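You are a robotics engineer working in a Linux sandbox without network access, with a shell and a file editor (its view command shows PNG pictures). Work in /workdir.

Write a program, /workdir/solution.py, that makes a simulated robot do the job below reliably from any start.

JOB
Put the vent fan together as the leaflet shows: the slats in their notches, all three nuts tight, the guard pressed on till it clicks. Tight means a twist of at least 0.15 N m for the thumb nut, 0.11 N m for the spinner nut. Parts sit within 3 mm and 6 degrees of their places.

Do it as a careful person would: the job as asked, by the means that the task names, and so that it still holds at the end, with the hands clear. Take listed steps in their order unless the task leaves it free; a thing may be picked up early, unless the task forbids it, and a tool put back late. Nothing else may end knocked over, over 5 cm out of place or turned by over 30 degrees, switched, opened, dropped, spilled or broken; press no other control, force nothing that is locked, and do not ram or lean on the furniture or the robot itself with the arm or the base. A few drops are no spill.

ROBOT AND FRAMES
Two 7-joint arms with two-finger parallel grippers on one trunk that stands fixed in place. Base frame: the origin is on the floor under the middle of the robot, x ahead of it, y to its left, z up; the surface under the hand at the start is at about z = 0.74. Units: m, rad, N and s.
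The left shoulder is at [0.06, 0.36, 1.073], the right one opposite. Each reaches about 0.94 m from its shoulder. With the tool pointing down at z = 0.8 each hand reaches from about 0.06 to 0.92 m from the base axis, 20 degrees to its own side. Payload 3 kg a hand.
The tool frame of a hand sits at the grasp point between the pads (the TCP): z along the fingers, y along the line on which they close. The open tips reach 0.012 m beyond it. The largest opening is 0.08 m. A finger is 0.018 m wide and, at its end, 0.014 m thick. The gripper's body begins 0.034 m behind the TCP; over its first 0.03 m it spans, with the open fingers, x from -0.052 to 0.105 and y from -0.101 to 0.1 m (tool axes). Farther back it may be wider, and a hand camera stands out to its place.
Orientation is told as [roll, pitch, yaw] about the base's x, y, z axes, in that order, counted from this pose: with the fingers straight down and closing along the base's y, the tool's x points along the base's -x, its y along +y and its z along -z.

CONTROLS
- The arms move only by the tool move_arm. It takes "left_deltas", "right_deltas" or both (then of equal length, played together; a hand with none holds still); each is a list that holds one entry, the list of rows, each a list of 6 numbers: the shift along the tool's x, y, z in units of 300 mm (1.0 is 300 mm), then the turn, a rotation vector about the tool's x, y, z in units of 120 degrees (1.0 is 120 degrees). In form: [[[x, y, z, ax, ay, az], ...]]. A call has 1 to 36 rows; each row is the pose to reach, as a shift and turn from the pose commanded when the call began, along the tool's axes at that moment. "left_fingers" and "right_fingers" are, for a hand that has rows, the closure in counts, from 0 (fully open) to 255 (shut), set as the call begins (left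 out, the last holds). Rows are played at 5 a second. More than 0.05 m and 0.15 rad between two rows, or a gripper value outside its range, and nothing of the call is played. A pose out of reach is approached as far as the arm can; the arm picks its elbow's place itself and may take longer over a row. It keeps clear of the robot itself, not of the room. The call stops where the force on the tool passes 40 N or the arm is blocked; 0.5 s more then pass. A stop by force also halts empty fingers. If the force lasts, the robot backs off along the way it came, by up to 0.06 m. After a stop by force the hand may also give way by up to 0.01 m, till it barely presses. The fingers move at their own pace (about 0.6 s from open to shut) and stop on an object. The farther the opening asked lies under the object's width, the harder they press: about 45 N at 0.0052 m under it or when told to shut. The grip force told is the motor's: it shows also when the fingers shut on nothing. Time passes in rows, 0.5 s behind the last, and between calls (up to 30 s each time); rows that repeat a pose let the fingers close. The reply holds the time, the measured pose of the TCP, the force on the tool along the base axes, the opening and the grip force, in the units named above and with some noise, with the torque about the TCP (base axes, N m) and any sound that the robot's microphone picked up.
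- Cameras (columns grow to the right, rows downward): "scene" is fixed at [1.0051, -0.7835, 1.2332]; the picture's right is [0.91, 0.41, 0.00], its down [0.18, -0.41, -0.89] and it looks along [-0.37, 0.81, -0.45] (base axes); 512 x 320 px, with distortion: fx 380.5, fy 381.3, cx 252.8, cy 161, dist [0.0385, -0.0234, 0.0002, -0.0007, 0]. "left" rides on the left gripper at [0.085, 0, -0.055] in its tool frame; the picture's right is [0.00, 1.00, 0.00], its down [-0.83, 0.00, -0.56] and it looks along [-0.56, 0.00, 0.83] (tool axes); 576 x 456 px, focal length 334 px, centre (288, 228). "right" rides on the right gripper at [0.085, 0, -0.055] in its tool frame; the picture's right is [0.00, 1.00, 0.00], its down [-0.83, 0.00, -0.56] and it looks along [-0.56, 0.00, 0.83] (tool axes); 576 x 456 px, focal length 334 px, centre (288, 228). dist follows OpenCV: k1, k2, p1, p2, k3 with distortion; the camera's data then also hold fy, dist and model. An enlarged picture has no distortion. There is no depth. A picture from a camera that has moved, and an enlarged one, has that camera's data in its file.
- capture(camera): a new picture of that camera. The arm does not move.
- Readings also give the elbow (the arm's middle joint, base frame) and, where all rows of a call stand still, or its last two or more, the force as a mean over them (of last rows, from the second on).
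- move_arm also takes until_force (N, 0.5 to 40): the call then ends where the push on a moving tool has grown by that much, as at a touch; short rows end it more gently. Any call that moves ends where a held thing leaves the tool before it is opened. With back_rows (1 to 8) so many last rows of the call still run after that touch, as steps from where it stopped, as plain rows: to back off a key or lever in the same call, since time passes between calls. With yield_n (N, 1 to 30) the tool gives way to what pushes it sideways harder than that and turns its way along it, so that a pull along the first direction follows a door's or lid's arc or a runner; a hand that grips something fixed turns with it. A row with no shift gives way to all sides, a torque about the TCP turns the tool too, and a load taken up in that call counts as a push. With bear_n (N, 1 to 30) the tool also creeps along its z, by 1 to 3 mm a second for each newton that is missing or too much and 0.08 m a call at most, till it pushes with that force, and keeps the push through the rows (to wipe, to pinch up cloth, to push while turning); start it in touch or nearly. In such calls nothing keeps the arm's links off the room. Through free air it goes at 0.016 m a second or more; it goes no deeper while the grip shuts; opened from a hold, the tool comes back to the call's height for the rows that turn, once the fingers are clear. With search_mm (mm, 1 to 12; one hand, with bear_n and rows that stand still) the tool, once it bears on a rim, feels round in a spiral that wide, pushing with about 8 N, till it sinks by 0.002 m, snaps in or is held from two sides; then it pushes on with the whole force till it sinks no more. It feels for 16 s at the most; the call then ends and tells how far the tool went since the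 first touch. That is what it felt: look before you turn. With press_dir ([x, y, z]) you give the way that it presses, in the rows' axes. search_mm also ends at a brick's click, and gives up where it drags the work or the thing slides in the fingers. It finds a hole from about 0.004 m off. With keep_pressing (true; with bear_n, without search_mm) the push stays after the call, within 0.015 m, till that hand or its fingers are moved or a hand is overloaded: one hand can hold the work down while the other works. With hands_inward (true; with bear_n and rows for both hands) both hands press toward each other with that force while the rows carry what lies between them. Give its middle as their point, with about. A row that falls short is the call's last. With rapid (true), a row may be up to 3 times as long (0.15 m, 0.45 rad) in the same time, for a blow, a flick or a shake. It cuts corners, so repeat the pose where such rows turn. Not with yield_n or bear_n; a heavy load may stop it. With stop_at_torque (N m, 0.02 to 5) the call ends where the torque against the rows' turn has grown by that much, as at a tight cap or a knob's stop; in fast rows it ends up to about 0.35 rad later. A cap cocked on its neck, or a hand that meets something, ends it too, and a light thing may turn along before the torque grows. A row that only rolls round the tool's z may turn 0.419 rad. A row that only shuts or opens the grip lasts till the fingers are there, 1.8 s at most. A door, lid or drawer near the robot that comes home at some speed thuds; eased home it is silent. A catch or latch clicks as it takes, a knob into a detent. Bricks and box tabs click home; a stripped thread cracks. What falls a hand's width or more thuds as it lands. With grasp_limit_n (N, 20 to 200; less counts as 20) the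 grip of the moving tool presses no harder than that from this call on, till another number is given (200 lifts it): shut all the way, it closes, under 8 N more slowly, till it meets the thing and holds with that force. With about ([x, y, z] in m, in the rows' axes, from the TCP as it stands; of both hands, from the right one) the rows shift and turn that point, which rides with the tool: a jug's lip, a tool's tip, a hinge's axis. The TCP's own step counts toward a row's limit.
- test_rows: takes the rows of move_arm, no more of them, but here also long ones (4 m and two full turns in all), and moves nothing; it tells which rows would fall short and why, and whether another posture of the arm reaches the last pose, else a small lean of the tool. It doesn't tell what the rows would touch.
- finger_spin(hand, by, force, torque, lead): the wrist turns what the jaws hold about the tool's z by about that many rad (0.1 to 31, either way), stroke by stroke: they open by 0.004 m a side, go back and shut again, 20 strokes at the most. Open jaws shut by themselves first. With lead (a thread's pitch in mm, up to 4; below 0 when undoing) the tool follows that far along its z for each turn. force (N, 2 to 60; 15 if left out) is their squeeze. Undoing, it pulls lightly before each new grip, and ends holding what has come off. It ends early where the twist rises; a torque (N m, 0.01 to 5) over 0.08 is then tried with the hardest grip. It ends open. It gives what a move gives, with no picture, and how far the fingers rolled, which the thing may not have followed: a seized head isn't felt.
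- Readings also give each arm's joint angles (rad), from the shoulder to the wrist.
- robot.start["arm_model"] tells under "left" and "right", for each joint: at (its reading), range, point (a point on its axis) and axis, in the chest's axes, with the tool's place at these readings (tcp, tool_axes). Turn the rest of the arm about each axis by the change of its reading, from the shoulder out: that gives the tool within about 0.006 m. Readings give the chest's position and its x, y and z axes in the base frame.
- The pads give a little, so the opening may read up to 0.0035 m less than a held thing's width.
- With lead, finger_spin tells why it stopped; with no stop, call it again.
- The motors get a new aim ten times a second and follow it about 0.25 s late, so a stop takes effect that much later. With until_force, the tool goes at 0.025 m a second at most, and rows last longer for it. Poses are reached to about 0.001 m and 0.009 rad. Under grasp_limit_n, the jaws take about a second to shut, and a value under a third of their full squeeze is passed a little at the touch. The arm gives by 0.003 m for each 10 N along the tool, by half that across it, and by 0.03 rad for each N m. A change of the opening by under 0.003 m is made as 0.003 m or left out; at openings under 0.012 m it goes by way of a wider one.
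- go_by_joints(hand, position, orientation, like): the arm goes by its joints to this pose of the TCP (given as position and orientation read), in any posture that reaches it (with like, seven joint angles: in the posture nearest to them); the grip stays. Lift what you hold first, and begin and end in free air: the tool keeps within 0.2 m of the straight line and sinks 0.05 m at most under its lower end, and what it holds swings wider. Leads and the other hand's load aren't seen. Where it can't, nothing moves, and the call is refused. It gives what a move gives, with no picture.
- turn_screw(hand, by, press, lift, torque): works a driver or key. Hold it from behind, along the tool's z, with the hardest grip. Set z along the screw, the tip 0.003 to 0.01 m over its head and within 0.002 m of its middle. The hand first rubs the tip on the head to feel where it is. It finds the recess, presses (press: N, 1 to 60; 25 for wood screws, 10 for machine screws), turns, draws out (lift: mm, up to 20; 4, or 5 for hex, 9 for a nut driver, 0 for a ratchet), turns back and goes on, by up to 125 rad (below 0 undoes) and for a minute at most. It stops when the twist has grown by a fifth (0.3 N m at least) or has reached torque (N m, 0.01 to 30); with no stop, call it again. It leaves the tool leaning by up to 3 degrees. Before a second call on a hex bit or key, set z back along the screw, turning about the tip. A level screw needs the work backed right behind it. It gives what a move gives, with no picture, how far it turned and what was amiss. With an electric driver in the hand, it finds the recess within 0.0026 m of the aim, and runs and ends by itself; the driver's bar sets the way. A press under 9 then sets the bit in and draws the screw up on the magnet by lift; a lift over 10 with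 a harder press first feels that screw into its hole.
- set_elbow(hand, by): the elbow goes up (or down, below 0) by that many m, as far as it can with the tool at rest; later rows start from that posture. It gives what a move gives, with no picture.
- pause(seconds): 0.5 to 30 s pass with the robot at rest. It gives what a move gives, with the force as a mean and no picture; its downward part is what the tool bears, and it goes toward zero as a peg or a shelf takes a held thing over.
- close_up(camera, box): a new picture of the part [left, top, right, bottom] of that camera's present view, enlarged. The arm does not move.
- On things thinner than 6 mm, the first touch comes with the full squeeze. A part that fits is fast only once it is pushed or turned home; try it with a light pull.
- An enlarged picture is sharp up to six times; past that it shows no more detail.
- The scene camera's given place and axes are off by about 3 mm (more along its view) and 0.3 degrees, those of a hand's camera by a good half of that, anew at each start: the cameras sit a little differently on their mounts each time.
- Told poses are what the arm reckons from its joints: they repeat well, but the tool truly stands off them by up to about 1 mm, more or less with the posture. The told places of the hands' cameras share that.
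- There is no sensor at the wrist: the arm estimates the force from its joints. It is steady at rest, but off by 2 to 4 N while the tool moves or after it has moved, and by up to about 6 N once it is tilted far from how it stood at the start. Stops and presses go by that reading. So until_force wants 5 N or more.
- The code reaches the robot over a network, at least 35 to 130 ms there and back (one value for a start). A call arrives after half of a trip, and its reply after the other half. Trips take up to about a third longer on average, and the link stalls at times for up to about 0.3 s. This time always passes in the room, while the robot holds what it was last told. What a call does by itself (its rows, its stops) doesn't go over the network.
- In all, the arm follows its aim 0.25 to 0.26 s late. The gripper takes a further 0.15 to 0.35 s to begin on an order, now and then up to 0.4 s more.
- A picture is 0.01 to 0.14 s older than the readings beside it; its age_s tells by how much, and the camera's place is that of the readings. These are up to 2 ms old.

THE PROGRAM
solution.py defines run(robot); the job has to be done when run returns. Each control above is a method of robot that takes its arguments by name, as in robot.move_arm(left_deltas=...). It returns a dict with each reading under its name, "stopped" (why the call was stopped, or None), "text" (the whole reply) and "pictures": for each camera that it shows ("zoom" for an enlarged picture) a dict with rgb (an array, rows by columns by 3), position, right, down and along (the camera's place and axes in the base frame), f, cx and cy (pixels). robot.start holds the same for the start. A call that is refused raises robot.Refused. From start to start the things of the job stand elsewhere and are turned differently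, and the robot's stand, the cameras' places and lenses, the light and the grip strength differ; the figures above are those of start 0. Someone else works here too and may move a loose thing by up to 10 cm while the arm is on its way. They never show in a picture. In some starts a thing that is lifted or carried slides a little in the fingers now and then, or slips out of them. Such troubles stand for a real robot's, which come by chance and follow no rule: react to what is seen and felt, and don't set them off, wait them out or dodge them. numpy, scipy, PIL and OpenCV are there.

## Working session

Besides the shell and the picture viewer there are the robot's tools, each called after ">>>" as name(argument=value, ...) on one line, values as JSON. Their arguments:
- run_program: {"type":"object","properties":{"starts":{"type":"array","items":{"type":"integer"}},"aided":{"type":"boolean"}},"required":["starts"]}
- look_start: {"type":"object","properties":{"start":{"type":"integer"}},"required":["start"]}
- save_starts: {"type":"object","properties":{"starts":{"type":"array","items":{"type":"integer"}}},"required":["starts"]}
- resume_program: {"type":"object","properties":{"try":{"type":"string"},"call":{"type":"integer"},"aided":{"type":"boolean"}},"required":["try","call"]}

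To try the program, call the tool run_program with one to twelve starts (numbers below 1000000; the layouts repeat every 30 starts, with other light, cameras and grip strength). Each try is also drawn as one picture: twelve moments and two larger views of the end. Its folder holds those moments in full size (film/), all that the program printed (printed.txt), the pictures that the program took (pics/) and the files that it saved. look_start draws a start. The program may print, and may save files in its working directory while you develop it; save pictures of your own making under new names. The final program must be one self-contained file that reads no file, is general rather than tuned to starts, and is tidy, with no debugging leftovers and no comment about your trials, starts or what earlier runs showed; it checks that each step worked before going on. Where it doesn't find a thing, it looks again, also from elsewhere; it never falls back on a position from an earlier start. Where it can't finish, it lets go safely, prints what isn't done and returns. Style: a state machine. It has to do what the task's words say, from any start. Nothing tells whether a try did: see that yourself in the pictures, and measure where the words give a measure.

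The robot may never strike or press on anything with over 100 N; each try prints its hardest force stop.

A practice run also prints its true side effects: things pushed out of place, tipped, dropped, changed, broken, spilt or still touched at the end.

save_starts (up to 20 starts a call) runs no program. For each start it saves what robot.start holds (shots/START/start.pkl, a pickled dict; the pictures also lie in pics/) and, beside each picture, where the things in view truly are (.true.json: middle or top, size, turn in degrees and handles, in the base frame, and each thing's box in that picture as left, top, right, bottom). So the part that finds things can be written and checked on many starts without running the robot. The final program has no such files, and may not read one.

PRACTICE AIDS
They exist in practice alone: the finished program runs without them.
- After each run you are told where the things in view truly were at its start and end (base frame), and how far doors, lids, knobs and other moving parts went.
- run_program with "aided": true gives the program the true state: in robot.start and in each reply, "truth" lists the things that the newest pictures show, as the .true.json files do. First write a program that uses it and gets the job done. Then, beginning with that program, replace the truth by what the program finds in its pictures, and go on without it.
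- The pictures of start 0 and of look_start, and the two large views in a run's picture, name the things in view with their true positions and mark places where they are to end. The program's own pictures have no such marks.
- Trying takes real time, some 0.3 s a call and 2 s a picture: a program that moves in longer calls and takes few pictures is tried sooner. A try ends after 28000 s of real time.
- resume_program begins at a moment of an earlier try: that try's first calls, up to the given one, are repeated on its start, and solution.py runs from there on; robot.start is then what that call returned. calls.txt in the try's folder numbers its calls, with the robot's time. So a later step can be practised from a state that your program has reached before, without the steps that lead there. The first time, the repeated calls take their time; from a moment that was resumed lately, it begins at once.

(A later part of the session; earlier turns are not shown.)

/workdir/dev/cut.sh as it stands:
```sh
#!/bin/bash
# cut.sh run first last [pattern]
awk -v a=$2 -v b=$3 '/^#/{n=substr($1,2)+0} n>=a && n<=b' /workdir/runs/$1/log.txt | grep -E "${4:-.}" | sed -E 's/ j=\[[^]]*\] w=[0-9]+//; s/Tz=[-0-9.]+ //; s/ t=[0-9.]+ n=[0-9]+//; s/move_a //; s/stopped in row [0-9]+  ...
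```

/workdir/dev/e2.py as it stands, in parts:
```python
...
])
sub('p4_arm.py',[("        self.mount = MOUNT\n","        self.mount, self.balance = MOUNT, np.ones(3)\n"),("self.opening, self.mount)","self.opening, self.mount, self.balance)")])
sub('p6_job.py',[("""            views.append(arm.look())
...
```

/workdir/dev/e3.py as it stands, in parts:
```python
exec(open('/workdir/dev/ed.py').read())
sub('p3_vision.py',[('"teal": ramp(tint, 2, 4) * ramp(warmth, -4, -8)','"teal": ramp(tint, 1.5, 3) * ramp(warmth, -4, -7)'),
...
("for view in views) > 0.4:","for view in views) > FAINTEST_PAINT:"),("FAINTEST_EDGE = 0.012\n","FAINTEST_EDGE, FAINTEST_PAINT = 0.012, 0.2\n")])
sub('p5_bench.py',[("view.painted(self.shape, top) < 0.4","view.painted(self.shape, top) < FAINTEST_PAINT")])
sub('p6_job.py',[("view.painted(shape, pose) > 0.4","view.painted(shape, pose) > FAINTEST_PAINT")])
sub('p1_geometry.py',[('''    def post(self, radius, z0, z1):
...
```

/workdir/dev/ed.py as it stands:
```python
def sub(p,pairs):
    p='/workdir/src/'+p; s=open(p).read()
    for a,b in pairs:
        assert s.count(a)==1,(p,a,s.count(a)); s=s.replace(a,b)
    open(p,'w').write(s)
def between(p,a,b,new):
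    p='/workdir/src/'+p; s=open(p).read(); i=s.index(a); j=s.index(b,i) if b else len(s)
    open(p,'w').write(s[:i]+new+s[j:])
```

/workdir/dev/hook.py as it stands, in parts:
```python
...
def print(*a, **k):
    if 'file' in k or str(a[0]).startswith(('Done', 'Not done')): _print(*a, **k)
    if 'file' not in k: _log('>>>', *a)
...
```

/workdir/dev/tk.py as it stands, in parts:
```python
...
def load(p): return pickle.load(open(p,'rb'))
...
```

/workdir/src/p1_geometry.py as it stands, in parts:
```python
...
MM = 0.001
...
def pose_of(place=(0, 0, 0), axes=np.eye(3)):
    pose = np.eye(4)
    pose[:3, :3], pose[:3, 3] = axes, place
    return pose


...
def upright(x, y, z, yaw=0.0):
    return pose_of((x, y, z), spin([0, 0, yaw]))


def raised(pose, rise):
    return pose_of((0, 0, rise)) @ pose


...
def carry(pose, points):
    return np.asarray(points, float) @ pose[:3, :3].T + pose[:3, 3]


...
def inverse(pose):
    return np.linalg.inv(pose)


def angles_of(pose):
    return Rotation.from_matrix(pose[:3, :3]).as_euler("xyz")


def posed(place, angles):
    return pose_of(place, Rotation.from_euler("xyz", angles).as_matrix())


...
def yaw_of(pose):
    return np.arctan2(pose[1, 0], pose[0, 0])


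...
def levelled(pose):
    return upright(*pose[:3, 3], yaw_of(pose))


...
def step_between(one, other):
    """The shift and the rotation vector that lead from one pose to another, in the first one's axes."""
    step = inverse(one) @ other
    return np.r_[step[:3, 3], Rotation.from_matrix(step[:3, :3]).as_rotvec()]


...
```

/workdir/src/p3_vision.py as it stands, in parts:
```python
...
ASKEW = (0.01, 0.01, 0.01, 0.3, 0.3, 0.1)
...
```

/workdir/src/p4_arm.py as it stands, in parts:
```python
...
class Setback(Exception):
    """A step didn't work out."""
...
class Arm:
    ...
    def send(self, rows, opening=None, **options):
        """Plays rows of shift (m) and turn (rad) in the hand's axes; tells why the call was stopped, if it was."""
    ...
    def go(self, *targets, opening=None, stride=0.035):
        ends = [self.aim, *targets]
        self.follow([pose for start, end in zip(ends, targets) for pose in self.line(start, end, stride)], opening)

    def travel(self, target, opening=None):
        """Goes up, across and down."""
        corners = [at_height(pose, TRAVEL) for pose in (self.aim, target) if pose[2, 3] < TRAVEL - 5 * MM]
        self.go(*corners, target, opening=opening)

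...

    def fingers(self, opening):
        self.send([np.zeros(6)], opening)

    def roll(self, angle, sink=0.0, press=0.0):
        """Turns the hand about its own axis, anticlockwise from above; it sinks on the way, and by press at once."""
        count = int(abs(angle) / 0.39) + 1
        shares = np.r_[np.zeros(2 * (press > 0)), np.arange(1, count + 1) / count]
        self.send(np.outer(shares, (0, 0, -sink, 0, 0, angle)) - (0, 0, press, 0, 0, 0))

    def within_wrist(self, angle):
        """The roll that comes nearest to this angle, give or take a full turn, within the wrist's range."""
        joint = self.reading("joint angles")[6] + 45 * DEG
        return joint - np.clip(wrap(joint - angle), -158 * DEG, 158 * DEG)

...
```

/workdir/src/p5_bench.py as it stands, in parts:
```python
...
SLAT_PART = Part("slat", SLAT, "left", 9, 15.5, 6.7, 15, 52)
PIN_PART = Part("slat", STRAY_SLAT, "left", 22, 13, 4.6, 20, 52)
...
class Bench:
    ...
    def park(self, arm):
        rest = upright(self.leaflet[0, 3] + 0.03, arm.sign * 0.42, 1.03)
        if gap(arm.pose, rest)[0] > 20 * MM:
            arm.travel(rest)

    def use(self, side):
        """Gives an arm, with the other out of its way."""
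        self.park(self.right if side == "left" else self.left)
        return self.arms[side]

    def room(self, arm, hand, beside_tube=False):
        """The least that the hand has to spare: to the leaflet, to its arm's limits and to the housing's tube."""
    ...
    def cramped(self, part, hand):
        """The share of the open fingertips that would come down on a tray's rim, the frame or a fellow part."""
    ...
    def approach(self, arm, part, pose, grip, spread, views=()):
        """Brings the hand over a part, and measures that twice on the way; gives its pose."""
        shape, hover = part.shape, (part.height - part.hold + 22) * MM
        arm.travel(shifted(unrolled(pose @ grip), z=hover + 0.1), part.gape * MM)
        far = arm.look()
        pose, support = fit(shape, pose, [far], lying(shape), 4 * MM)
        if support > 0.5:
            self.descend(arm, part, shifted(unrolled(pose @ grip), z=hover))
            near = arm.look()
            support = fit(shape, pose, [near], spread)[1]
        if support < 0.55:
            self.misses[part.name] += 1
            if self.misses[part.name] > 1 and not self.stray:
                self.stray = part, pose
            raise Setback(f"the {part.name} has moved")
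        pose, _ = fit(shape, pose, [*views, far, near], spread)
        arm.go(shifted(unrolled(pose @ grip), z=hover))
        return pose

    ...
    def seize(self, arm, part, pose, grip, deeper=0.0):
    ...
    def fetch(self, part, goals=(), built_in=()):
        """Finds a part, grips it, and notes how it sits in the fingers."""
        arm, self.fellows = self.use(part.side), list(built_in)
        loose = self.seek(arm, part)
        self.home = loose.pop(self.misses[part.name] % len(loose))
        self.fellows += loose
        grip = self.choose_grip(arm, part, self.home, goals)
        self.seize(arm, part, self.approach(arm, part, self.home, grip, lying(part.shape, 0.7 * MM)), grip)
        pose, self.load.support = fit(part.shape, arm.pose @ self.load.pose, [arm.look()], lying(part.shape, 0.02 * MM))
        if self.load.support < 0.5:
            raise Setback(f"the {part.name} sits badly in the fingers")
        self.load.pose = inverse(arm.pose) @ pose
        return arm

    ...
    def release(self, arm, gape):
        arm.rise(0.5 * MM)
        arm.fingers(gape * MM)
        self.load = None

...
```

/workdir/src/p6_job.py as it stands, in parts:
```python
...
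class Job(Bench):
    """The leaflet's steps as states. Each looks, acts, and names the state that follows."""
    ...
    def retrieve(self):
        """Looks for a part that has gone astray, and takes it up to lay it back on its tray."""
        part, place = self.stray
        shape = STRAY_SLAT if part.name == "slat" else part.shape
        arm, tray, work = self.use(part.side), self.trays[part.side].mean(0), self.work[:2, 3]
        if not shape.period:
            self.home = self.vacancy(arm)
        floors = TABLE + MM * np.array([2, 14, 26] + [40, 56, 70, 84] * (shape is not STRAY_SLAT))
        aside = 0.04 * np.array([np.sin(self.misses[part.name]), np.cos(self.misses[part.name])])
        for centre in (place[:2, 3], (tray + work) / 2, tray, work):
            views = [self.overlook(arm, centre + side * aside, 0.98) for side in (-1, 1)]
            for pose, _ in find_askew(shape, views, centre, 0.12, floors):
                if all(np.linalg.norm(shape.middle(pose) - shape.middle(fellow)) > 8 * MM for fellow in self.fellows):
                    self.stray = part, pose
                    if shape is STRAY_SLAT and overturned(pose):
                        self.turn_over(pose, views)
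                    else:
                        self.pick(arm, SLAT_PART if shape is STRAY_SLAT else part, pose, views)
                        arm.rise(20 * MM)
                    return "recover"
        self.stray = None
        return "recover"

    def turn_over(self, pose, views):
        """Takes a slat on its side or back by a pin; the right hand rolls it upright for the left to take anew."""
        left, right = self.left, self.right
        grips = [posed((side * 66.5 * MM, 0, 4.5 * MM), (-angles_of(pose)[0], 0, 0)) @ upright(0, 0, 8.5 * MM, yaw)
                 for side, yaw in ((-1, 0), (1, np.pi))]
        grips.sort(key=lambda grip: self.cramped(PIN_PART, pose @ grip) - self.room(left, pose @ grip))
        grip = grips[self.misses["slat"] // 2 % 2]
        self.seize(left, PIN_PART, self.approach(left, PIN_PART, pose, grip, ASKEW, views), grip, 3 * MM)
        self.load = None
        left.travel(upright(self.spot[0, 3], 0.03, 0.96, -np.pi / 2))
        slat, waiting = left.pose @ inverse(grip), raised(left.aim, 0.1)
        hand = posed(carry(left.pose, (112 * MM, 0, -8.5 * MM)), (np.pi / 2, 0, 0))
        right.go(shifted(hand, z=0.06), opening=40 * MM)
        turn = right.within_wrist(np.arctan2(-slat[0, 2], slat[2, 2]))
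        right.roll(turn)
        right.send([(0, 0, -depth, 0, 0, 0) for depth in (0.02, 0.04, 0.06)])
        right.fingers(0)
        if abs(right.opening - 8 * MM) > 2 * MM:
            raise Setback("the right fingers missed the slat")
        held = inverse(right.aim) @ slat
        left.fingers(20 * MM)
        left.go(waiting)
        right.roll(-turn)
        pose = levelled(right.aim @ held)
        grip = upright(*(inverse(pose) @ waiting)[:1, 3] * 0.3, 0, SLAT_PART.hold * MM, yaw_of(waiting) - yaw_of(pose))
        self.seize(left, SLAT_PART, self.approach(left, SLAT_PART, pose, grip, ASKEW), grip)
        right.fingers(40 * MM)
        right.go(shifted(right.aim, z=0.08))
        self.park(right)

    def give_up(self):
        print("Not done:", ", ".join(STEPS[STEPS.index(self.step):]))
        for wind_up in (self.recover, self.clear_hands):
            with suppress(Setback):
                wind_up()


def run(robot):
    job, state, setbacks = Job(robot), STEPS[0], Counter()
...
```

```bash
cd /workdir && dev/cut.sh 037_start35 15 60 '^#|^==|>>>|TRUTH louvre slat|askew|fit S' 190 | grep -v PIC | head -70
```

```text
== retrieve
#16 L p=[616.0, 71.4, 980.0] o=[-0.1, -0.2, 0.0] F=[-0.3, 0.2, 3.2] op=80.0 g=0.0 
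#18 L p=[616.0, 151.2, 980.4] o=[-0.1, -0.2, 0.0] F=[0.5, -1.2, 0.4] op=80.0 g=0.1 
 askew STRAY_SLAT v=[9, 10] [685.7 134.2 750.7 179.9 0.3 -45.7 q=0.79]
#20 L {'left_fingers': 191} p=[639.4, 180.9, 885.3] o=[-0.1, 0.2, -45.7] F=[-0.2, -0.3, 2.4] op=20.2 g=0.0 
 fit STRAY_SLAT v=[11] 685.7 134.1 750.7 179.9 0.3 -45.7 q=0.79 moved=[-0. -0. 0.1]
#22 L UF p=[639.6, 181.0, 786.2] o=[-0.1, 0.2, -45.6] F=[0.6, -1.7, 0.9] op=20.2 g=0.1 
 fit STRAY_SLAT v=[12] 683.9 136.0 752.8 -179.2 0.5 -45.8 q=0.91 moved=[-1.8 1.8 2.1]
 fit STRAY_SLAT v=[9, 10, 11, 12] 685.4 134.3 750.9 179.1 -0.2 -45.8 q=0.85 moved=[-0.2 0.1 0.2]
#24 L p=[639.1, 181.6, 785.2] o=[-0.2, -0.2, -45.6] F=[-1.0, -1.3, 1.5] op=20.2 g=0.0 
#25 L UF p=[638.1, 181.1, 753.1] o=[-0.2, -0.2, -45.6] F=[0.3, 0.2, 2.7] op=20.2 g=0.0 ["touch
#26 L {'left_fingers': 255} p=[639.3, 181.9, 753.1] o=[-0.2, -0.2, -45.6] F=[-0.3, -0.5, 2.0] op=4.6 g=43.8 
 TRUTH louvre slat [0.678, 0.128, 0.745] 134.0 180 [0.74, 0.75]
#27 L p=[605.9, 29.5, 959.9] o=[-0.1, 0.0, -89.8] F=[1.2, -1.7, 0.0] op=4.6 g=44.1 
 TRUTH louvre slat [0.597, -0.037, 0.951] 90.0 180 [0.946, 0.956]
#28 R {'right_fingers': 128} p=[606.4, -142.5, 951.3] o=[90.0, 0.1, 0.2] F=[-3.2, 1.5, -3.4] op=40.0 g=0.2 
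 TRUTH louvre slat [0.597, -0.036, 0.951] 90.0 180 [0.946, 0.956]
#29 R p=[606.0, -142.0, 951.7] o=[-90.0, 8.8, -179.9] F=[-2.9, 0.5, -3.9] op=40.0 g=0.0 
#30 R p=[606.1, -82.3, 950.9] o=[-90.0, 9.1, -179.9] F=[-2.7, -0.6, -3.7] op=40.0 g=0.1 
#31 R {'right_fingers': 255} p=[606.0, -82.2, 951.2] o=[-90.1, 9.2, -179.9] F=[-2.6, -0.3, -3.7] op=9.6 g=43.6 
 TRUTH louvre slat [0.597, -0.036, 0.95] 90.0 171 [0.943, 0.957]
#32 L {'left_fingers': 191} p=[606.0, 29.5, 959.7] o=[-0.2, 0.0, -90.1] F=[-0.3, -1.5, 1.1] op=20.4 g=0.0 
#33 L p=[606.1, 29.6, 1060.0] o=[-0.2, 0.0, -90.1] F=[1.3, -1.0, 0.4] op=20.4 g=0.0 
#34 R p=[605.8, -81.8, 950.9] o=[90.1, 0.2, 0.0] F=[-1.3, 0.6, -4.3] op=9.6 g=44.2 
 TRUTH louvre slat [0.615, -0.036, 0.951] 90.0 0 [0.946, 0.956]
#35 L {'left_fingers': 207} p=[605.3, -17.5, 1077.5] o=[-0.2, 0.1, -90.1] F=[-0.4, 1.7, 2.0] op=15.6 g=0.0 
 fit SLAT v=[13] 606.2 -37.4 947.0 0.0 -0.0 -89.9 q=0.75 moved=[ 0.6 -0.4 0.1]
#37 L UF p=[606.2, -17.6, 977.8] o=[-0.2, 0.1, -89.7] F=[-0.1, -1.2, 0.7] op=15.6 g=0.0 
 fit SLAT v=[14] 605.7 -35.4 948.8 0.5 0.8 -90.2 q=0.75 moved=[-0.5 2. 1.8]
 fit SLAT v=[13, 14] 606.4 -37.3 946.9 2.7 -0.3 -90.0 q=0.71 moved=[ 0.2 0.1 -0.1]
#39 L p=[606.2, -17.6, 977.7] o=[-0.1, -0.2, -90.1] F=[0.2, -1.2, 1.2] op=15.6 g=0.1 
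#40 L UF p=[606.3, -17.0, 961.6] o=[-0.1, -0.2, -90.0] F=[0.7, -1.6, 1.6] op=15.6 g=0.1 
#41 L {'left_fingers': 255} p=[606.1, -17.1, 961.7] o=[-0.1, -0.2, -90.1] F=[0.5, -1.6, 2.0] op=7.0 g=44.3 
#42 R {'right_fingers': 128} p=[605.9, -81.8, 951.1] o=[90.1, 0.1, 0.0] F=[-1.4, 0.8, -3.5] op=39.6 g=0.0 
#43 R p=[606.0, -161.7, 951.2] o=[90.1, 0.1, 0.0] F=[-2.4, 0.2, -3.1] op=39.6 g=0.1 
 TRUTH louvre slat [0.615, -0.036, 0.952] 90.0 0 [0.947, 0.957]
#44 R p=[502.0, -419.7, 1030.0] o=[-0.1, -0.1, 0.0] F=[0.2, 0.0, 1.1] op=39.6 g=0.1 
== recover
#45 L {'left_fingers': 255} p=[606.1, -17.1, 962.1] o=[-0.1, -0.2, -90.0] F=[0.9, 1.5, 1.8] op=7.0 g=43.8 
#46 L p=[716.9, 249.9, 888.0] o=[0.0, 0.1, 4.6] F=[-0.4, -1.1, 1.4] op=7.0 g=43.9 
 TRUTH louvre slat [0.735, 0.261, 0.877] -175.0 1 [0.872, 0.883]
#47 L p=[717.4, 250.0, 779.0] o=[0.0, 0.1, 4.5] F=[-0.3, -1.0, 1.4] op=7.0 g=43.8 
 TRUTH louvre slat [0.735, 0.261, 0.768] -175.0 0 [0.763, 0.774]
#48 L UF p=[717.1, 250.1, 759.0] o=[0.0, -0.3, 4.6] F=[-0.7, -1.2, 2.2] op=7.0 g=44.3 ["touch
 TRUTH louvre slat [0.735, 0.261, 0.749] -175.0 0 [0.744, 0.754]
#49 L p=[717.1, 250.0, 759.0] o=[0.0, -0.3, 4.6] F=[-0.6, -1.3, 1.9] op=7.0 g=44.1 
 TRUTH louvre slat [0.735, 0.261, 0.749] -175.0 0 [0.744, 0.753]
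#50 L {'left_fingers': 207} p=[716.7, 249.6, 759.3] o=[-0.2, -0.1, 4.2] F=[0.4, -0.8, 0.2] op=15.0 g=0.0 
 TRUTH louvre slat [0.735, 0.261, 0.749] -176.0 0 [0.744, 0.753]
#51 L p=[716.3, 249.9, 889.8] o=[-0.2, -0.1, 4.2] F=[-0.8, -0.7, 0.9] op=15.0 g=0.1 
== slats
>>> Done: stop
```

View /workdir/runs/037_start35/film.png

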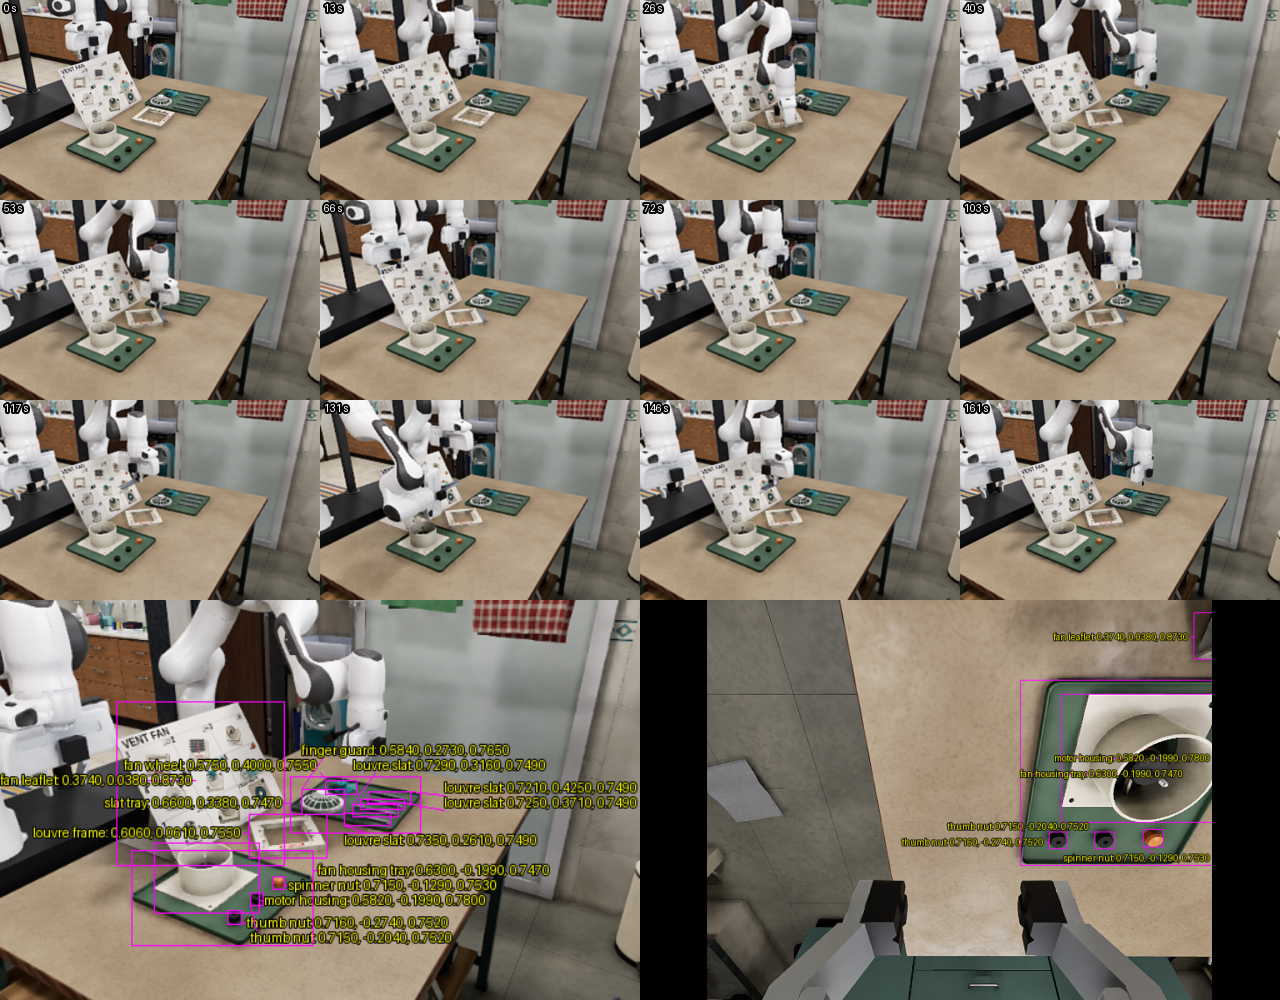

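```bash
cd /workdir && cat > /tmp/e.py <<'E'
exec(open('/workdir/dev/ed.py').read())
between('p6_job.py','    def turn_over(self','    def give_up(','''    def turn_over(self, pose, views):
        """Takes a slat that lies on its side or back by a pin, and holds it out to the right hand."""
        left, right, axle = self.left, self.right, pose_of((0, 0, 4.5 * MM))
        unroll = axle @ posed((0, 0, 0), (-angles_of(pose)[0], 0, 0)) @ inverse(axle)
        pins = [upright(0, 0, PIN_PART.hold * MM, yaw) @ pose_of((-66.5 * MM, 0, 0)) for yaw in (0, np.pi)]
        pins.sort(key=lambda pin: self.cramped(PIN_PART, pose @ unroll @ pin) - self.room(left, pose @ unroll @ pin))
        pin = pins[self.misses["slat"] // 2 % 2]
        self.seize(left, PIN_PART, self.approach(left, PIN_PART, pose, unroll @ pin, ASKEW, views), unroll @ pin, 3 * MM)
        self.load.pose = inverse(pin)
        left.travel(upright(self.spot[0, 3], 0.03, 0.96, -np.pi / 2))
        ready = posed(carry(left.pose, (172 * MM, 0, -8.5 * MM)), (np.pi / 2, 0, 0))
        right.go(ready, opening=40 * MM)
        try:
            self.roll_upright(left.pose @ inverse(unroll @ pin))
        finally:
            right.fingers(40 * MM)
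            right.advance(-60 * MM)
            right.roll(right.within_wrist(step_between(right.aim, ready)[5]))
            self.park(right)

    def roll_upright(self, pose):
        """The right hand takes the held slat's free end and rolls it upright; the left takes it anew by its ridge."""
        left, right = self.left, self.right
        turn = right.within_wrist(np.arctan2(-pose[0, 2], pose[2, 2]))
        right.roll(turn)
        right.advance(60 * MM)
        right.fingers(0)
        if abs(right.opening - 9.5 * MM) > 3 * MM:
            raise Setback("the right fingers missed the slat")
        held = inverse(right.aim) @ pose
        self.release(left, PIN_PART.gape)
        left.go(raised(left.aim, 0.1))
        right.roll(-turn)
        pose = levelled(right.aim @ held)
        grip = upright(0, 0, SLAT_PART.hold * MM, yaw_of(left.aim) - yaw_of(pose)) @ pose_of((-20 * MM, 0, 0))
        self.seize(left, SLAT_PART, self.approach(left, SLAT_PART, pose, grip, ASKEW), grip)

''')
sub('p6_job.py',[('''        if not shape.period:
            self.home = self.vacancy''','''        if self.home is None or not shape.period:
            self.home = self.vacancy''')])
sub('p5_bench.py',[('''        arm, self.fellows = self.use(part.side), list(built_in)
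''','''        arm, self.fellows, self.home = self.use(part.side), list(built_in), None
'''),
('''            if self.misses[part.name] > 1 and not self.stray:
                self.stray = part, pose
''','''            if self.misses[part.name] > 1 and not self.stray:
                self.stray, self.home = (part, pose), None
''')])
sub('p4_arm.py',[('''    def fingers(self, opening):''','''    def advance(self, distance):
        """Goes the way that the fingers point."""
        self.send(np.outer((1, 2, 3), (0, 0, -distance / 3, 0, 0, 0)))

    def fingers(self, opening):''')])
E
python /tmp/e.py; cat > dev/x6.py <<'E'

Job.housing = lambda self: print('Done: stop')
E
./build.sh dev dev/x6.py; for r in 031_start61:280 029_start5:0 029_start12:0 029_start3:0 029_start9:0 029_start10:0; do python dev/dig.py ${r%%_*} $(echo ${r#*start} | cut -d: -f1) | grep -E "start|\] -?[0-9.]+ (7[0-9]|[89][0-9]|1[0-9][0-9]) " | cut -c1-90; done
```

```text
1624 solution.py
031_start61 
  #280 DROP slat 18/24 [.644, .099, .769] 92.0 90 [.756, .782] | R: missed slat | R: met s
029_start5 
  #70 DROP slat 14/24 [.693, .14, .753] 126.0 90 [.74, .766] | R: slat has moved | R: miss
029_start12 
  #202 DROP slat 8/23 [.785, .136, .754] 145.0 171 [.741, .767] | R: met slat | R: slat ha
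029_start3 
  #55 DROP slat 18/23 [.543, .046, .752] 5.0 156 [.732, .772] | R: slat has moved x3 | R: 
029_start9 
  #92 DROP slat 16/24 [.658, .04, .764] 95.0 78 [.738, .789] | R: slat has moved | R: miss
029_start10 slats: slat has slid in fingers | 
  #121 DROP slat 17/23 [.679, .138, .769] 85.0 90 [.756, .782] | R: missed slat | R: met s
```

>>> resume_program(try="031_start61", call=283, aided=true)

```text
start 61: the program ran to its end; ended at 621 s after 87 calls; force stops 0; side effects: none; picture: runs/038_start61/film.png
truly, at the start (base frame, m): louvre frame middle [0.667, 0.037, 0.755], turned 96.0 degrees; louvre slat middle [0.758, 0.202, 0.749], turned 180.0 degrees; louvre slat middle [0.758, 0.257, 0.749], turned 180.0 degrees; louvre slat middle [0.758, 0.312, 0.749], turned 180.0 degrees; louvre slat middle [0.758, 0.367, 0.749], turned 180.0 degrees; motor housing middle [0.642, -0.245, 0.78], turned 90.0 degrees; fan wheel middle [0.61, 0.353, 0.755], turned 90.0 degrees; thumb nut middle [0.775, -0.32, 0.752], turned 90.0 degrees; thumb nut middle [0.775, -0.25, 0.752], turned 90.0 degrees; spinner nut middle [0.775, -0.175, 0.753], turned 90.0 degrees; finger guard middle [0.61, 0.225, 0.765], turned 90.0 degrees; fan leaflet middle [0.428, 0.026, 0.873], turned 90.0 degrees; fan housing tray middle [0.69, -0.245, 0.747], turned 90.0 degrees; slat tray middle [0.69, 0.285, 0.747], turned 90.0 degrees
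truly, at the end (base frame, m): louvre frame middle [0.665, 0.02, 0.755], turned 45.0 degrees; louvre slat middle [0.694, -0.01, 0.751], turned 45.0 degrees; louvre slat middle [0.674, 0.01, 0.751], turned 45.0 degrees; louvre slat middle [0.654, 0.03, 0.751], turned 45.0 degrees; louvre slat middle [0.635, 0.05, 0.751], turned 45.0 degrees; motor housing middle [0.642, -0.245, 0.78], turned 90.0 degrees; fan wheel middle [0.61, 0.353, 0.755], turned 90.0 degrees; thumb nut middle [0.775, -0.32, 0.752], turned 90.0 degrees; thumb nut middle [0.775, -0.25, 0.752], turned 90.0 degrees; spinner nut middle [0.775, -0.175, 0.753], turned 90.0 degrees; finger guard middle [0.61, 0.226, 0.765], turned 90.0 degrees; fan leaflet middle [0.428, 0.026, 0.873], turned 90.0 degrees; fan housing tray middle [0.69, -0.245, 0.747], turned 90.0 degrees; slat tray middle [0.69, 0.285, 0.747], turned 90.0 degrees
Done: stop
```

```bash
cd /workdir && python dev/dig.py 038 | cut -c1-400; grep -E "askew|== (retr|turn)" runs/038_start61/log.txt | cut -c1-260
```

```text
038_start61 slats: no slat is in sight | Done: stop
== retrieve
   askew STRAY_SLAT v=[14, 15] [650.0 33.5 746.7 24.5 0.0 -134.9 q=0.87] [648.6 99.2 761.2 90.0 -0.6 -88.1 q=0.82] [685.5 -2.2 748.1 9.6 1.0 44.6 q=0.82] [687.4 -3.2 746.6 1.1 -0.3 -135.0 q=0.77] [657.6 106.0 738.2 86.5 4.6 -86.1 q=0.71] [644.8 89.6 771.6 91.9
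```

```bash
cd /workdir && ls && cat build.sh && wc -l src/* && cat dev/drop.py dev/x6.py
```

```text
__pycache__
build.sh
dev
mont.py
pics
runs
shots
solution.py
src
src_v1
src_v2
src_v3
src_v4
start0
#!/bin/bash
# build.sh final | dev [extra.py]
cd /workdir
if [ "$1" = final ]; then cat src/p[0-9]*.py > solution.py; else cat src/p[0-9]*.py $2 dev/hook.py > solution.py; fi
python -m py_compile solution.py && wc -l solution.py
  189 src/p1_geometry.py
  177 src/p2_shapes.py
  288 src/p3_vision.py
  160 src/p4_arm.py
  326 src/p5_bench.py
  415 src/p6_job.py
 1555 total


# ---- drop injection
PATIENCE = 40
_DROP = {'rng': None, 'armed': False, 'now': False, 'p': 0.0, 'kinds': ['slat'], 'stop': 'housing'}
_fetch, _bring, _feed, _follow = Bench.fetch, Bench.bring, Job.feed, Arm.follow
def _f(self, part, *a, **k):
    if _DROP['rng'] is None: _DROP['rng'] = np.random.default_rng(int(next(iter(self.link.robot.start['pictures'].values()))['rgb'].sum()) if self.link.robot.start.get('pictures') else 1)
    r = _fetch(self, part, *a, **k); _DROP['armed'] = _DROP['rng'].random() < _DROP['p'] and (not _DROP['kinds'] or part.name in _DROP['kinds']); _DROP['part'] = part.name; return r
def _arm():
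    _DROP['now'], _DROP['armed'] = _DROP['armed'] or _DROP['now'], False
def _b(self, *a):
    _arm(); return _bring(self, *a)
def _fe(self, *a):
    _arm(); return _feed(self, *a)
def _fo(self, poses, opening=None):
    if not _DROP['now']: return _follow(self, poses, opening)
    _DROP['now'] = False
    k = int(_DROP['rng'].integers(1, len(poses)))
    _follow(self, poses[:k]); self.play(poses[k:k + 3], self.opening + 0.01); self.fingers(0)
    _log('DROPPED', _DROP['part'], k, len(poses))
    raise Setback('drop')
Bench.fetch, Bench.bring, Job.feed, Arm.follow = _f, _b, _fe, _fo
if _DROP['stop']: setattr(Job, _DROP['stop'], lambda self: print('Done: stop'))

Job.housing = lambda self: print('Done: stop')
```

```bash
cd /workdir && cat src/p1_geometry.py src/p2_shapes.py
```

```text
from collections import Counter
from contextlib import suppress
from dataclasses import dataclass

import cv2
import numpy as np
from scipy.spatial.transform import Rotation

MM = 0.001
DEG = np.pi / 180


# ---------------------------------------------------------------- geometry

def unit(vector):
    return vector / np.linalg.norm(vector)


def pose_of(place=(0, 0, 0), axes=np.eye(3)):
    pose = np.eye(4)
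    pose[:3, :3], pose[:3, 3] = axes, place
    return pose


def spin(vector):
    return Rotation.from_rotvec(vector).as_matrix()


def upright(x, y, z, yaw=0.0):
    return pose_of((x, y, z), spin([0, 0, yaw]))


def raised(pose, rise):
    return pose_of((0, 0, rise)) @ pose


def at_height(pose, z):
    return raised(pose, z - pose[2, 3])


def carry(pose, points):
    return np.asarray(points, float) @ pose[:3, :3].T + pose[:3, 3]


def shifted(pose, x=0.0, y=0.0, z=0.0):
    """The pose moved along its own axes."""
    return pose @ pose_of((x, y, z))


def inverse(pose):
    return np.linalg.inv(pose)


def angles_of(pose):
    return Rotation.from_matrix(pose[:3, :3]).as_euler("xyz")


def posed(place, angles):
    return pose_of(place, Rotation.from_euler("xyz", angles).as_matrix())


def unrolled(hand):
    """A hand's pose turned about its fingertips till they close along a level line."""
    return shifted(posed(carry(hand, (0, 0, -9 * MM)), angles_of(hand) * (0, 1, 1)), z=9 * MM)


def yaw_of(pose):
    return np.arctan2(pose[1, 0], pose[0, 0])


def tilt_of(pose):
    return np.arccos(np.clip(pose[2, 2], -1, 1))


def overturned(pose):
    return tilt_of(pose) > 55 * DEG


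def levelled(pose):
    return upright(*pose[:3, 3], yaw_of(pose))


def wrap(angle, period=2 * np.pi):
    return (angle + period / 2) % period - period / 2


def apart(one, other):
    """The level distance between two poses."""
    return np.linalg.norm(one[:2, 3] - other[:2, 3])


def step_between(one, other):
    """The shift and the rotation vector that lead from one pose to another, in the first one's axes."""
    step = inverse(one) @ other
    return np.r_[step[:3, 3], Rotation.from_matrix(step[:3, :3]).as_rotvec()]


def gap(one, other):
    """The distance and the angle between two poses."""
    return np.linalg.norm(step_between(one, other).reshape(2, 3), axis=1)


def ring(radius, z, count=12):
    turn = np.linspace(0, 2 * np.pi, count, endpoint=False)
    return np.c_[radius * np.cos(turn), radius * np.sin(turn), np.full(count, z)]


class Shape:
    """A thing's model, given in mm: its sharp edges, its solid bodies and some coloured spots.

    period is the turn after which it looks the same (0 for a round thing).
    """

    def __init__(self, spacing, period=2 * np.pi):
        self.spacing, self.period = spacing, period
        self.points, self.tangents, self.walls = np.zeros((0, 3)), np.zeros((0, 3)), np.zeros(0)
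        self.rods, self.boxes, self.tubes, self.spots = [], [], [], []
        self.attitudes = [np.eye(4)]    # the ways in which it can lie on a floor

    def _add(self, points, tangents, wall=0):
        self.points = np.vstack([self.points, points * MM])
        self.tangents = np.vstack([self.tangents, np.broadcast_to(tangents, points.shape)])
        self.walls = np.r_[self.walls, np.full(len(points), wall * MM)]

    def line(self, start, end, wall=0):
        """wall is the height of an upright face below the line that looks to its right."""
        start, end = np.array(start, float), np.array(end, float)
        length = np.linalg.norm(end - start)
        count = max(2, round(length / self.spacing))
        self._add(start + np.outer((np.arange(count) + 0.5) / count, end - start), (end - start) / length, wall)

    def rectangle(self, x0, x1, y0, y1, z, wall=0):
        corners = [(x0, y0, z), (x1, y0, z), (x1, y1, z), (x0, y1, z)]
        for i in range(4):
            self.line(corners[i - 1], corners[i], wall)

    def circle(self, radius, z, x=0.0, y=0.0):
        spokes = ring(1, 0, max(16, round(2 * np.pi * radius / self.spacing)))
        self._add(radius * spokes + (x, y, z), np.cross((0, 0, 1), spokes))

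    def rod(self, radius, start, end):
        """A cylinder, seen by its two flanks."""
        count = round(np.linalg.norm(np.subtract(end, start)) / self.spacing)
        self.rods.append((radius * MM, np.linspace(start, end, count) * MM))

    def box(self, x0, x1, y0, y1, z0, z1):
        self.boxes.append(np.sort([[x0, y0, z0], [x1, y1, z1]], axis=0) * MM)

    def tube(self, outer, z0, z1, inner=0.0, x=0.0, y=0.0):
        self.tubes.append(np.array([outer, inner, z0, z1, x, y]) * MM)

    def paint(self, colour, points):
        self.spots.append((colour, np.array(points, float) * MM))

    def middle(self, pose):
        return carry(pose, (self.points.min(0) + self.points.max(0)) / 2)

    def outline(self, eye):
        """Points on the edges as the eye sees them, and the edges' directions there.

        A wall that is seen nearly edge-on shows its foot, not its top.
        """
        rays = eye - self.points
        breadth = self.walls * (np.cross(self.tangents, (0, 0, 1)) * rays).sum(1) / np.linalg.norm(rays, axis=1)
        sunk = np.outer(self.walls * (breadth > 0) * (breadth < 3.5 * MM), (0, 0, 1))
        points, tangents = [self.points - sunk], [self.tangents]
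        for radius, axis in self.rods:
            along = unit(axis[-1] - axis[0])
            for side in (-1, 1):
                points.append(axis + side * radius * unit(np.cross(along, eye - axis[0])))
                tangents.append(np.tile(along, (len(axis), 1)))
        return np.vstack(points), np.vstack(tangents)

    def hides(self, eye, points, grow):
        """Which of the points the bodies, grown by a margin, hide from the eye (all in the thing's axes)."""
        rays = points - eye
        rays[np.abs(rays) < 1e-9] = 1e-9
        hidden = np.zeros(len(points), bool)
        for low, high in self.boxes:
            ends = np.sort([(low - grow - eye) / rays, (high + grow - eye) / rays], axis=0)
            hidden |= np.maximum(ends[0].max(1), 0) < np.minimum(ends[1].min(1), 1)
        for outer, inner, z0, z1, x, y in self.tubes:
            ends = np.sort([(z0 - grow - eye[2]) / rays[:, 2], (z1 + grow - eye[2]) / rays[:, 2]], axis=0)
            first, last = np.maximum(ends[0], 0), np.minimum(ends[1], 1)
            start, flat = eye[:2] - (x, y), rays[:, :2]
            nearest = np.clip(-(flat @ start) / (flat ** 2).sum(1), first, last)
            reach = [np.linalg.norm(start + flat * t[:, None], axis=1) for t in (nearest, first, last)]
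            hidden |= (first < last) & (reach[0] < outer + grow) & (np.maximum(*reach[1:]) > inner - grow)
        return hidden


# ---------------------------------------------------------------- the things
# A part's origin is the middle of its underside. A hand's axes are the base's when it points down at yaw 0.

TABLE, TRAY_FLOOR, TRAY_RIM = 0.74, 0.744, 0.754
LEAFLET_SLOPE = 1.75

# In the frame's axes, in mm: the notches' x, the studs' x and -y, and the heights at which the parts sit.
NOTCHES = (32, 4, -24, -52)
STUD = 66
SLAT_SEAT, HOUSING_SEAT, NUT_SEAT, WHEEL_SEAT, SPINNER_SEAT, GUARD_SEAT = 6, 16, 20, 56, 78, 74


def finger_shape(opening):
    shape = Shape(0.5)
    for side in (-1, 1):
        pad = side * opening / MM / 2
        shape.box(-9, 9, pad, pad + side * 14, -9, 6)
        shape.box(-10.5, 10.5, pad + side * 8, pad + side * 22, 4, 14)
        shape.box(-11, 11, pad + side * 10, pad + side * 28, 14, 40)
    return shape


def pad_shape():
    """The edges of the fully open fingers' pads."""
    shape = Shape(0.5)
    for side in (-1, 1):
        for x, z in ((-8.8, -8.77), (-8.8, 6.12), (8.8, 6.14)):
            shape.line((x, side * 42, z), (x, side * 47.5, z))
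        shape.line((-8.8, side * 49.44, -7), (-8.8, side * 49.44, 5))
    return shape


def frame_shape():
    """x points to the label."""
    shape = Shape(2.0)
    shape.rectangle(-80, 80, -80, 80, 16, wall=16)
    shape.rectangle(63.7, 75.5, -30, 30, 16.35)
    for side in (-1, 1):
        shape.line((side * 58.5, -54, 16), (side * 58.5, 54, 16))
        for x in NOTCHES:
            shape.line((x + 6, side * 56, 16), (x + 22, side * 56, 16))
            shape.line((x - 3, side * 65.3, 16), (x + 3, side * 65.3, 16))
        shape.box(side * 58.5, side * 80, -80, 80, 0, 16)
        shape.box(-80, 80, side * 65.5, side * 80, 0, 16)
        shape.tube(2.5, 16, 30, x=side * STUD, y=-side * STUD)
    shape.paint("white", [(x, y, 16) for x in (-70, -35, 0, 35) for y in (-73, 73)] + [(-70, 0, 16)])
    shape.paint("red", [(x, y, 16) for x in (66, 70, 73) for y in (-27, -15, 0, 15, 27)])
    return shape


def stud_shape():
    """A stud above the housing's plate."""
    shape = Shape(0.4, 0)
    shape.rod(2.45, (0, 0, 2.5), (0, 0, 8.9))
    return shape


def slat_shape():
    """x runs along the ridge, y to the flap's free edge."""
    shape = Shape(1.5)
    shape.rectangle(-55, 55, -3.8, 3.8, 9)
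    shape.line((-55, 22.2, 1.5), (55, 22.2, 1.5))
    for side in (-1, 1):
        shape.line((side * 55, 6, 1.5), (side * 55, 22, 1.5))
        shape.line((side * 55, 6, 0), (side * 55, 22, 0))
    shape.box(-55, 55, -3.8, 3.8, 0, 9)
    shape.box(-55, 55, 0, 22, 0, 1.5)
    shape.box(-64, 64, -2.7, 2.7, 2, 7)
    shape.paint("grey", [(x, y, z) for x in (-48, -24, 0, 24, 48) for y, z in ((0, 9), (17, 1.5))])
    return shape


def stray_slat_shape():
    """With its underside and its pins, which tell which way up it lies."""
    shape = Shape(1.5)
    shape.rectangle(-55, 55, -3.8, 3.8, 9)
    shape.rectangle(-55, 55, -3.8, 22.2, 0)
    shape.line((-55, 22.2, 1.5), (55, 22.2, 1.5))
    shape.box(-55, 55, -3.8, 3.8, 0, 9)
    shape.box(-55, 55, 0, 22.2, 0, 1.5)
    for side in (-1, 1):
        shape.rod(2.7, (side * 56, 0, 4.5), (side * 63.5, 0, 4.5))
        shape.line((side * 64, -2, 4.5), (side * 64, 2, 4.5))
    shape.paint("slate", [(x, y, z) for x in (-48, -24, 0, 24, 48) for y, z in ((0, 9), (15, 1.5), (9, 0))])
    shape.paint("slate", [(x, 0, 4.5) for x in (-61, -59, 59, 61)])
    shape.attitudes += [posed((0, 0, z * MM), (roll * DEG, 0, 0)) for z, roll in ((4, 90), (9, 175))]
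    return shape


def tube_shape(lift, period=0):
    """The housing's tube on its plate."""
    shape = Shape(2.0, period)
    shape.circle(55.5, lift + 66)
    shape.circle(52, lift + 66)
    shape.tube(55.5, lift, lift + 66, inner=52)
    shape.paint("white", ring(70, lift + 4, 8))
    return shape


def housing_shape():
    """Without its holes, which alone tell its corners apart."""
    shape = tube_shape(0, np.pi / 2)
    shape.rectangle(-77.1, 77.1, -77.1, 77.1, 4, wall=4)
    shape.circle(19.1, 40.5)
    shape.circle(2, 72)
    shape.box(-77, 77, -77, 77, 0, 4)
    shape.tube(21, 0, 39)
    shape.tube(3, 0, 71)
    return shape


def holes_shape():
    shape = Shape(1.0, np.pi)
    for side in (-1, 1):
        shape.circle(3.75, 4, x=side * STUD, y=-side * STUD)
    return shape


def base_shape():
    """What shows of the frame under the housing's plate and the thumb nuts."""
    shape = Shape(2.0, np.pi / 2)
    shape.rectangle(-80, 80, -80, 80, 16, wall=16)
    shape.box(-77, 77, -77, 77, 0, 20)
    for side in (-1, 1):
        shape.tube(12, 20, 37, x=side * STUD, y=-side * STUD)
    return shape


def nut_shape():
    shape = Shape(1.0, 0)
    shape.circle(11.4, 16.7)
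    shape.circle(3.4, 17)
    shape.circle(11.4, 5)
    shape.tube(11.4, 5, 16.7)
    shape.paint("black", ring(7, 16.7, 8))
    return shape


def wheel_shape():
    shape = Shape(1.5, 0)
    shape.circle(15.85, 21.6)
    shape.circle(3.55, 21.3)
    shape.tube(15.8, 0, 21.3)
    shape.tube(48, 0, 14)
    shape.paint("teal", ring(10, 21.6, 8))
    return shape


def spinner_shape():
    shape = Shape(1.0, 0)
    shape.circle(10, 16.8)
    shape.circle(11.7, 13)
    shape.circle(11.6, 2)
    shape.tube(11.6, 2, 13)
    shape.tube(10, 0, 16.8)
    shape.paint("orange", ring(7, 16.8, 8))
    return shape


def guard_shape(lift):
    shape = Shape(2.0, 0)
    for radius, z in ((60, 11.3), (50.7, 11.3), (15.9, 41.6), (60, 0)):
        shape.circle(radius, lift + z)
    shape.tube(60, lift, lift + 11.3, inner=56)
    shape.tube(15.9, lift + 28, lift + 41.6)
    shape.paint("white", ring(55, lift + 11.3))
    shape.paint("white", ring(9, lift + 41.6, 6))
    return shape


PADS, FRAME, BARE_STUD = pad_shape(), frame_shape(), stud_shape()
SLAT, STRAY_SLAT = slat_shape(), stray_slat_shape()
HOUSING, HOLES, NUT, WHEEL = housing_shape(), holes_shape(), nut_shape(), wheel_shape()
SPINNER, GUARD = spinner_shape(), guard_shape(0)
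BASE, TUBE, CAPPED = base_shape(), tube_shape(HOUSING_SEAT), guard_shape(GUARD_SEAT)
```

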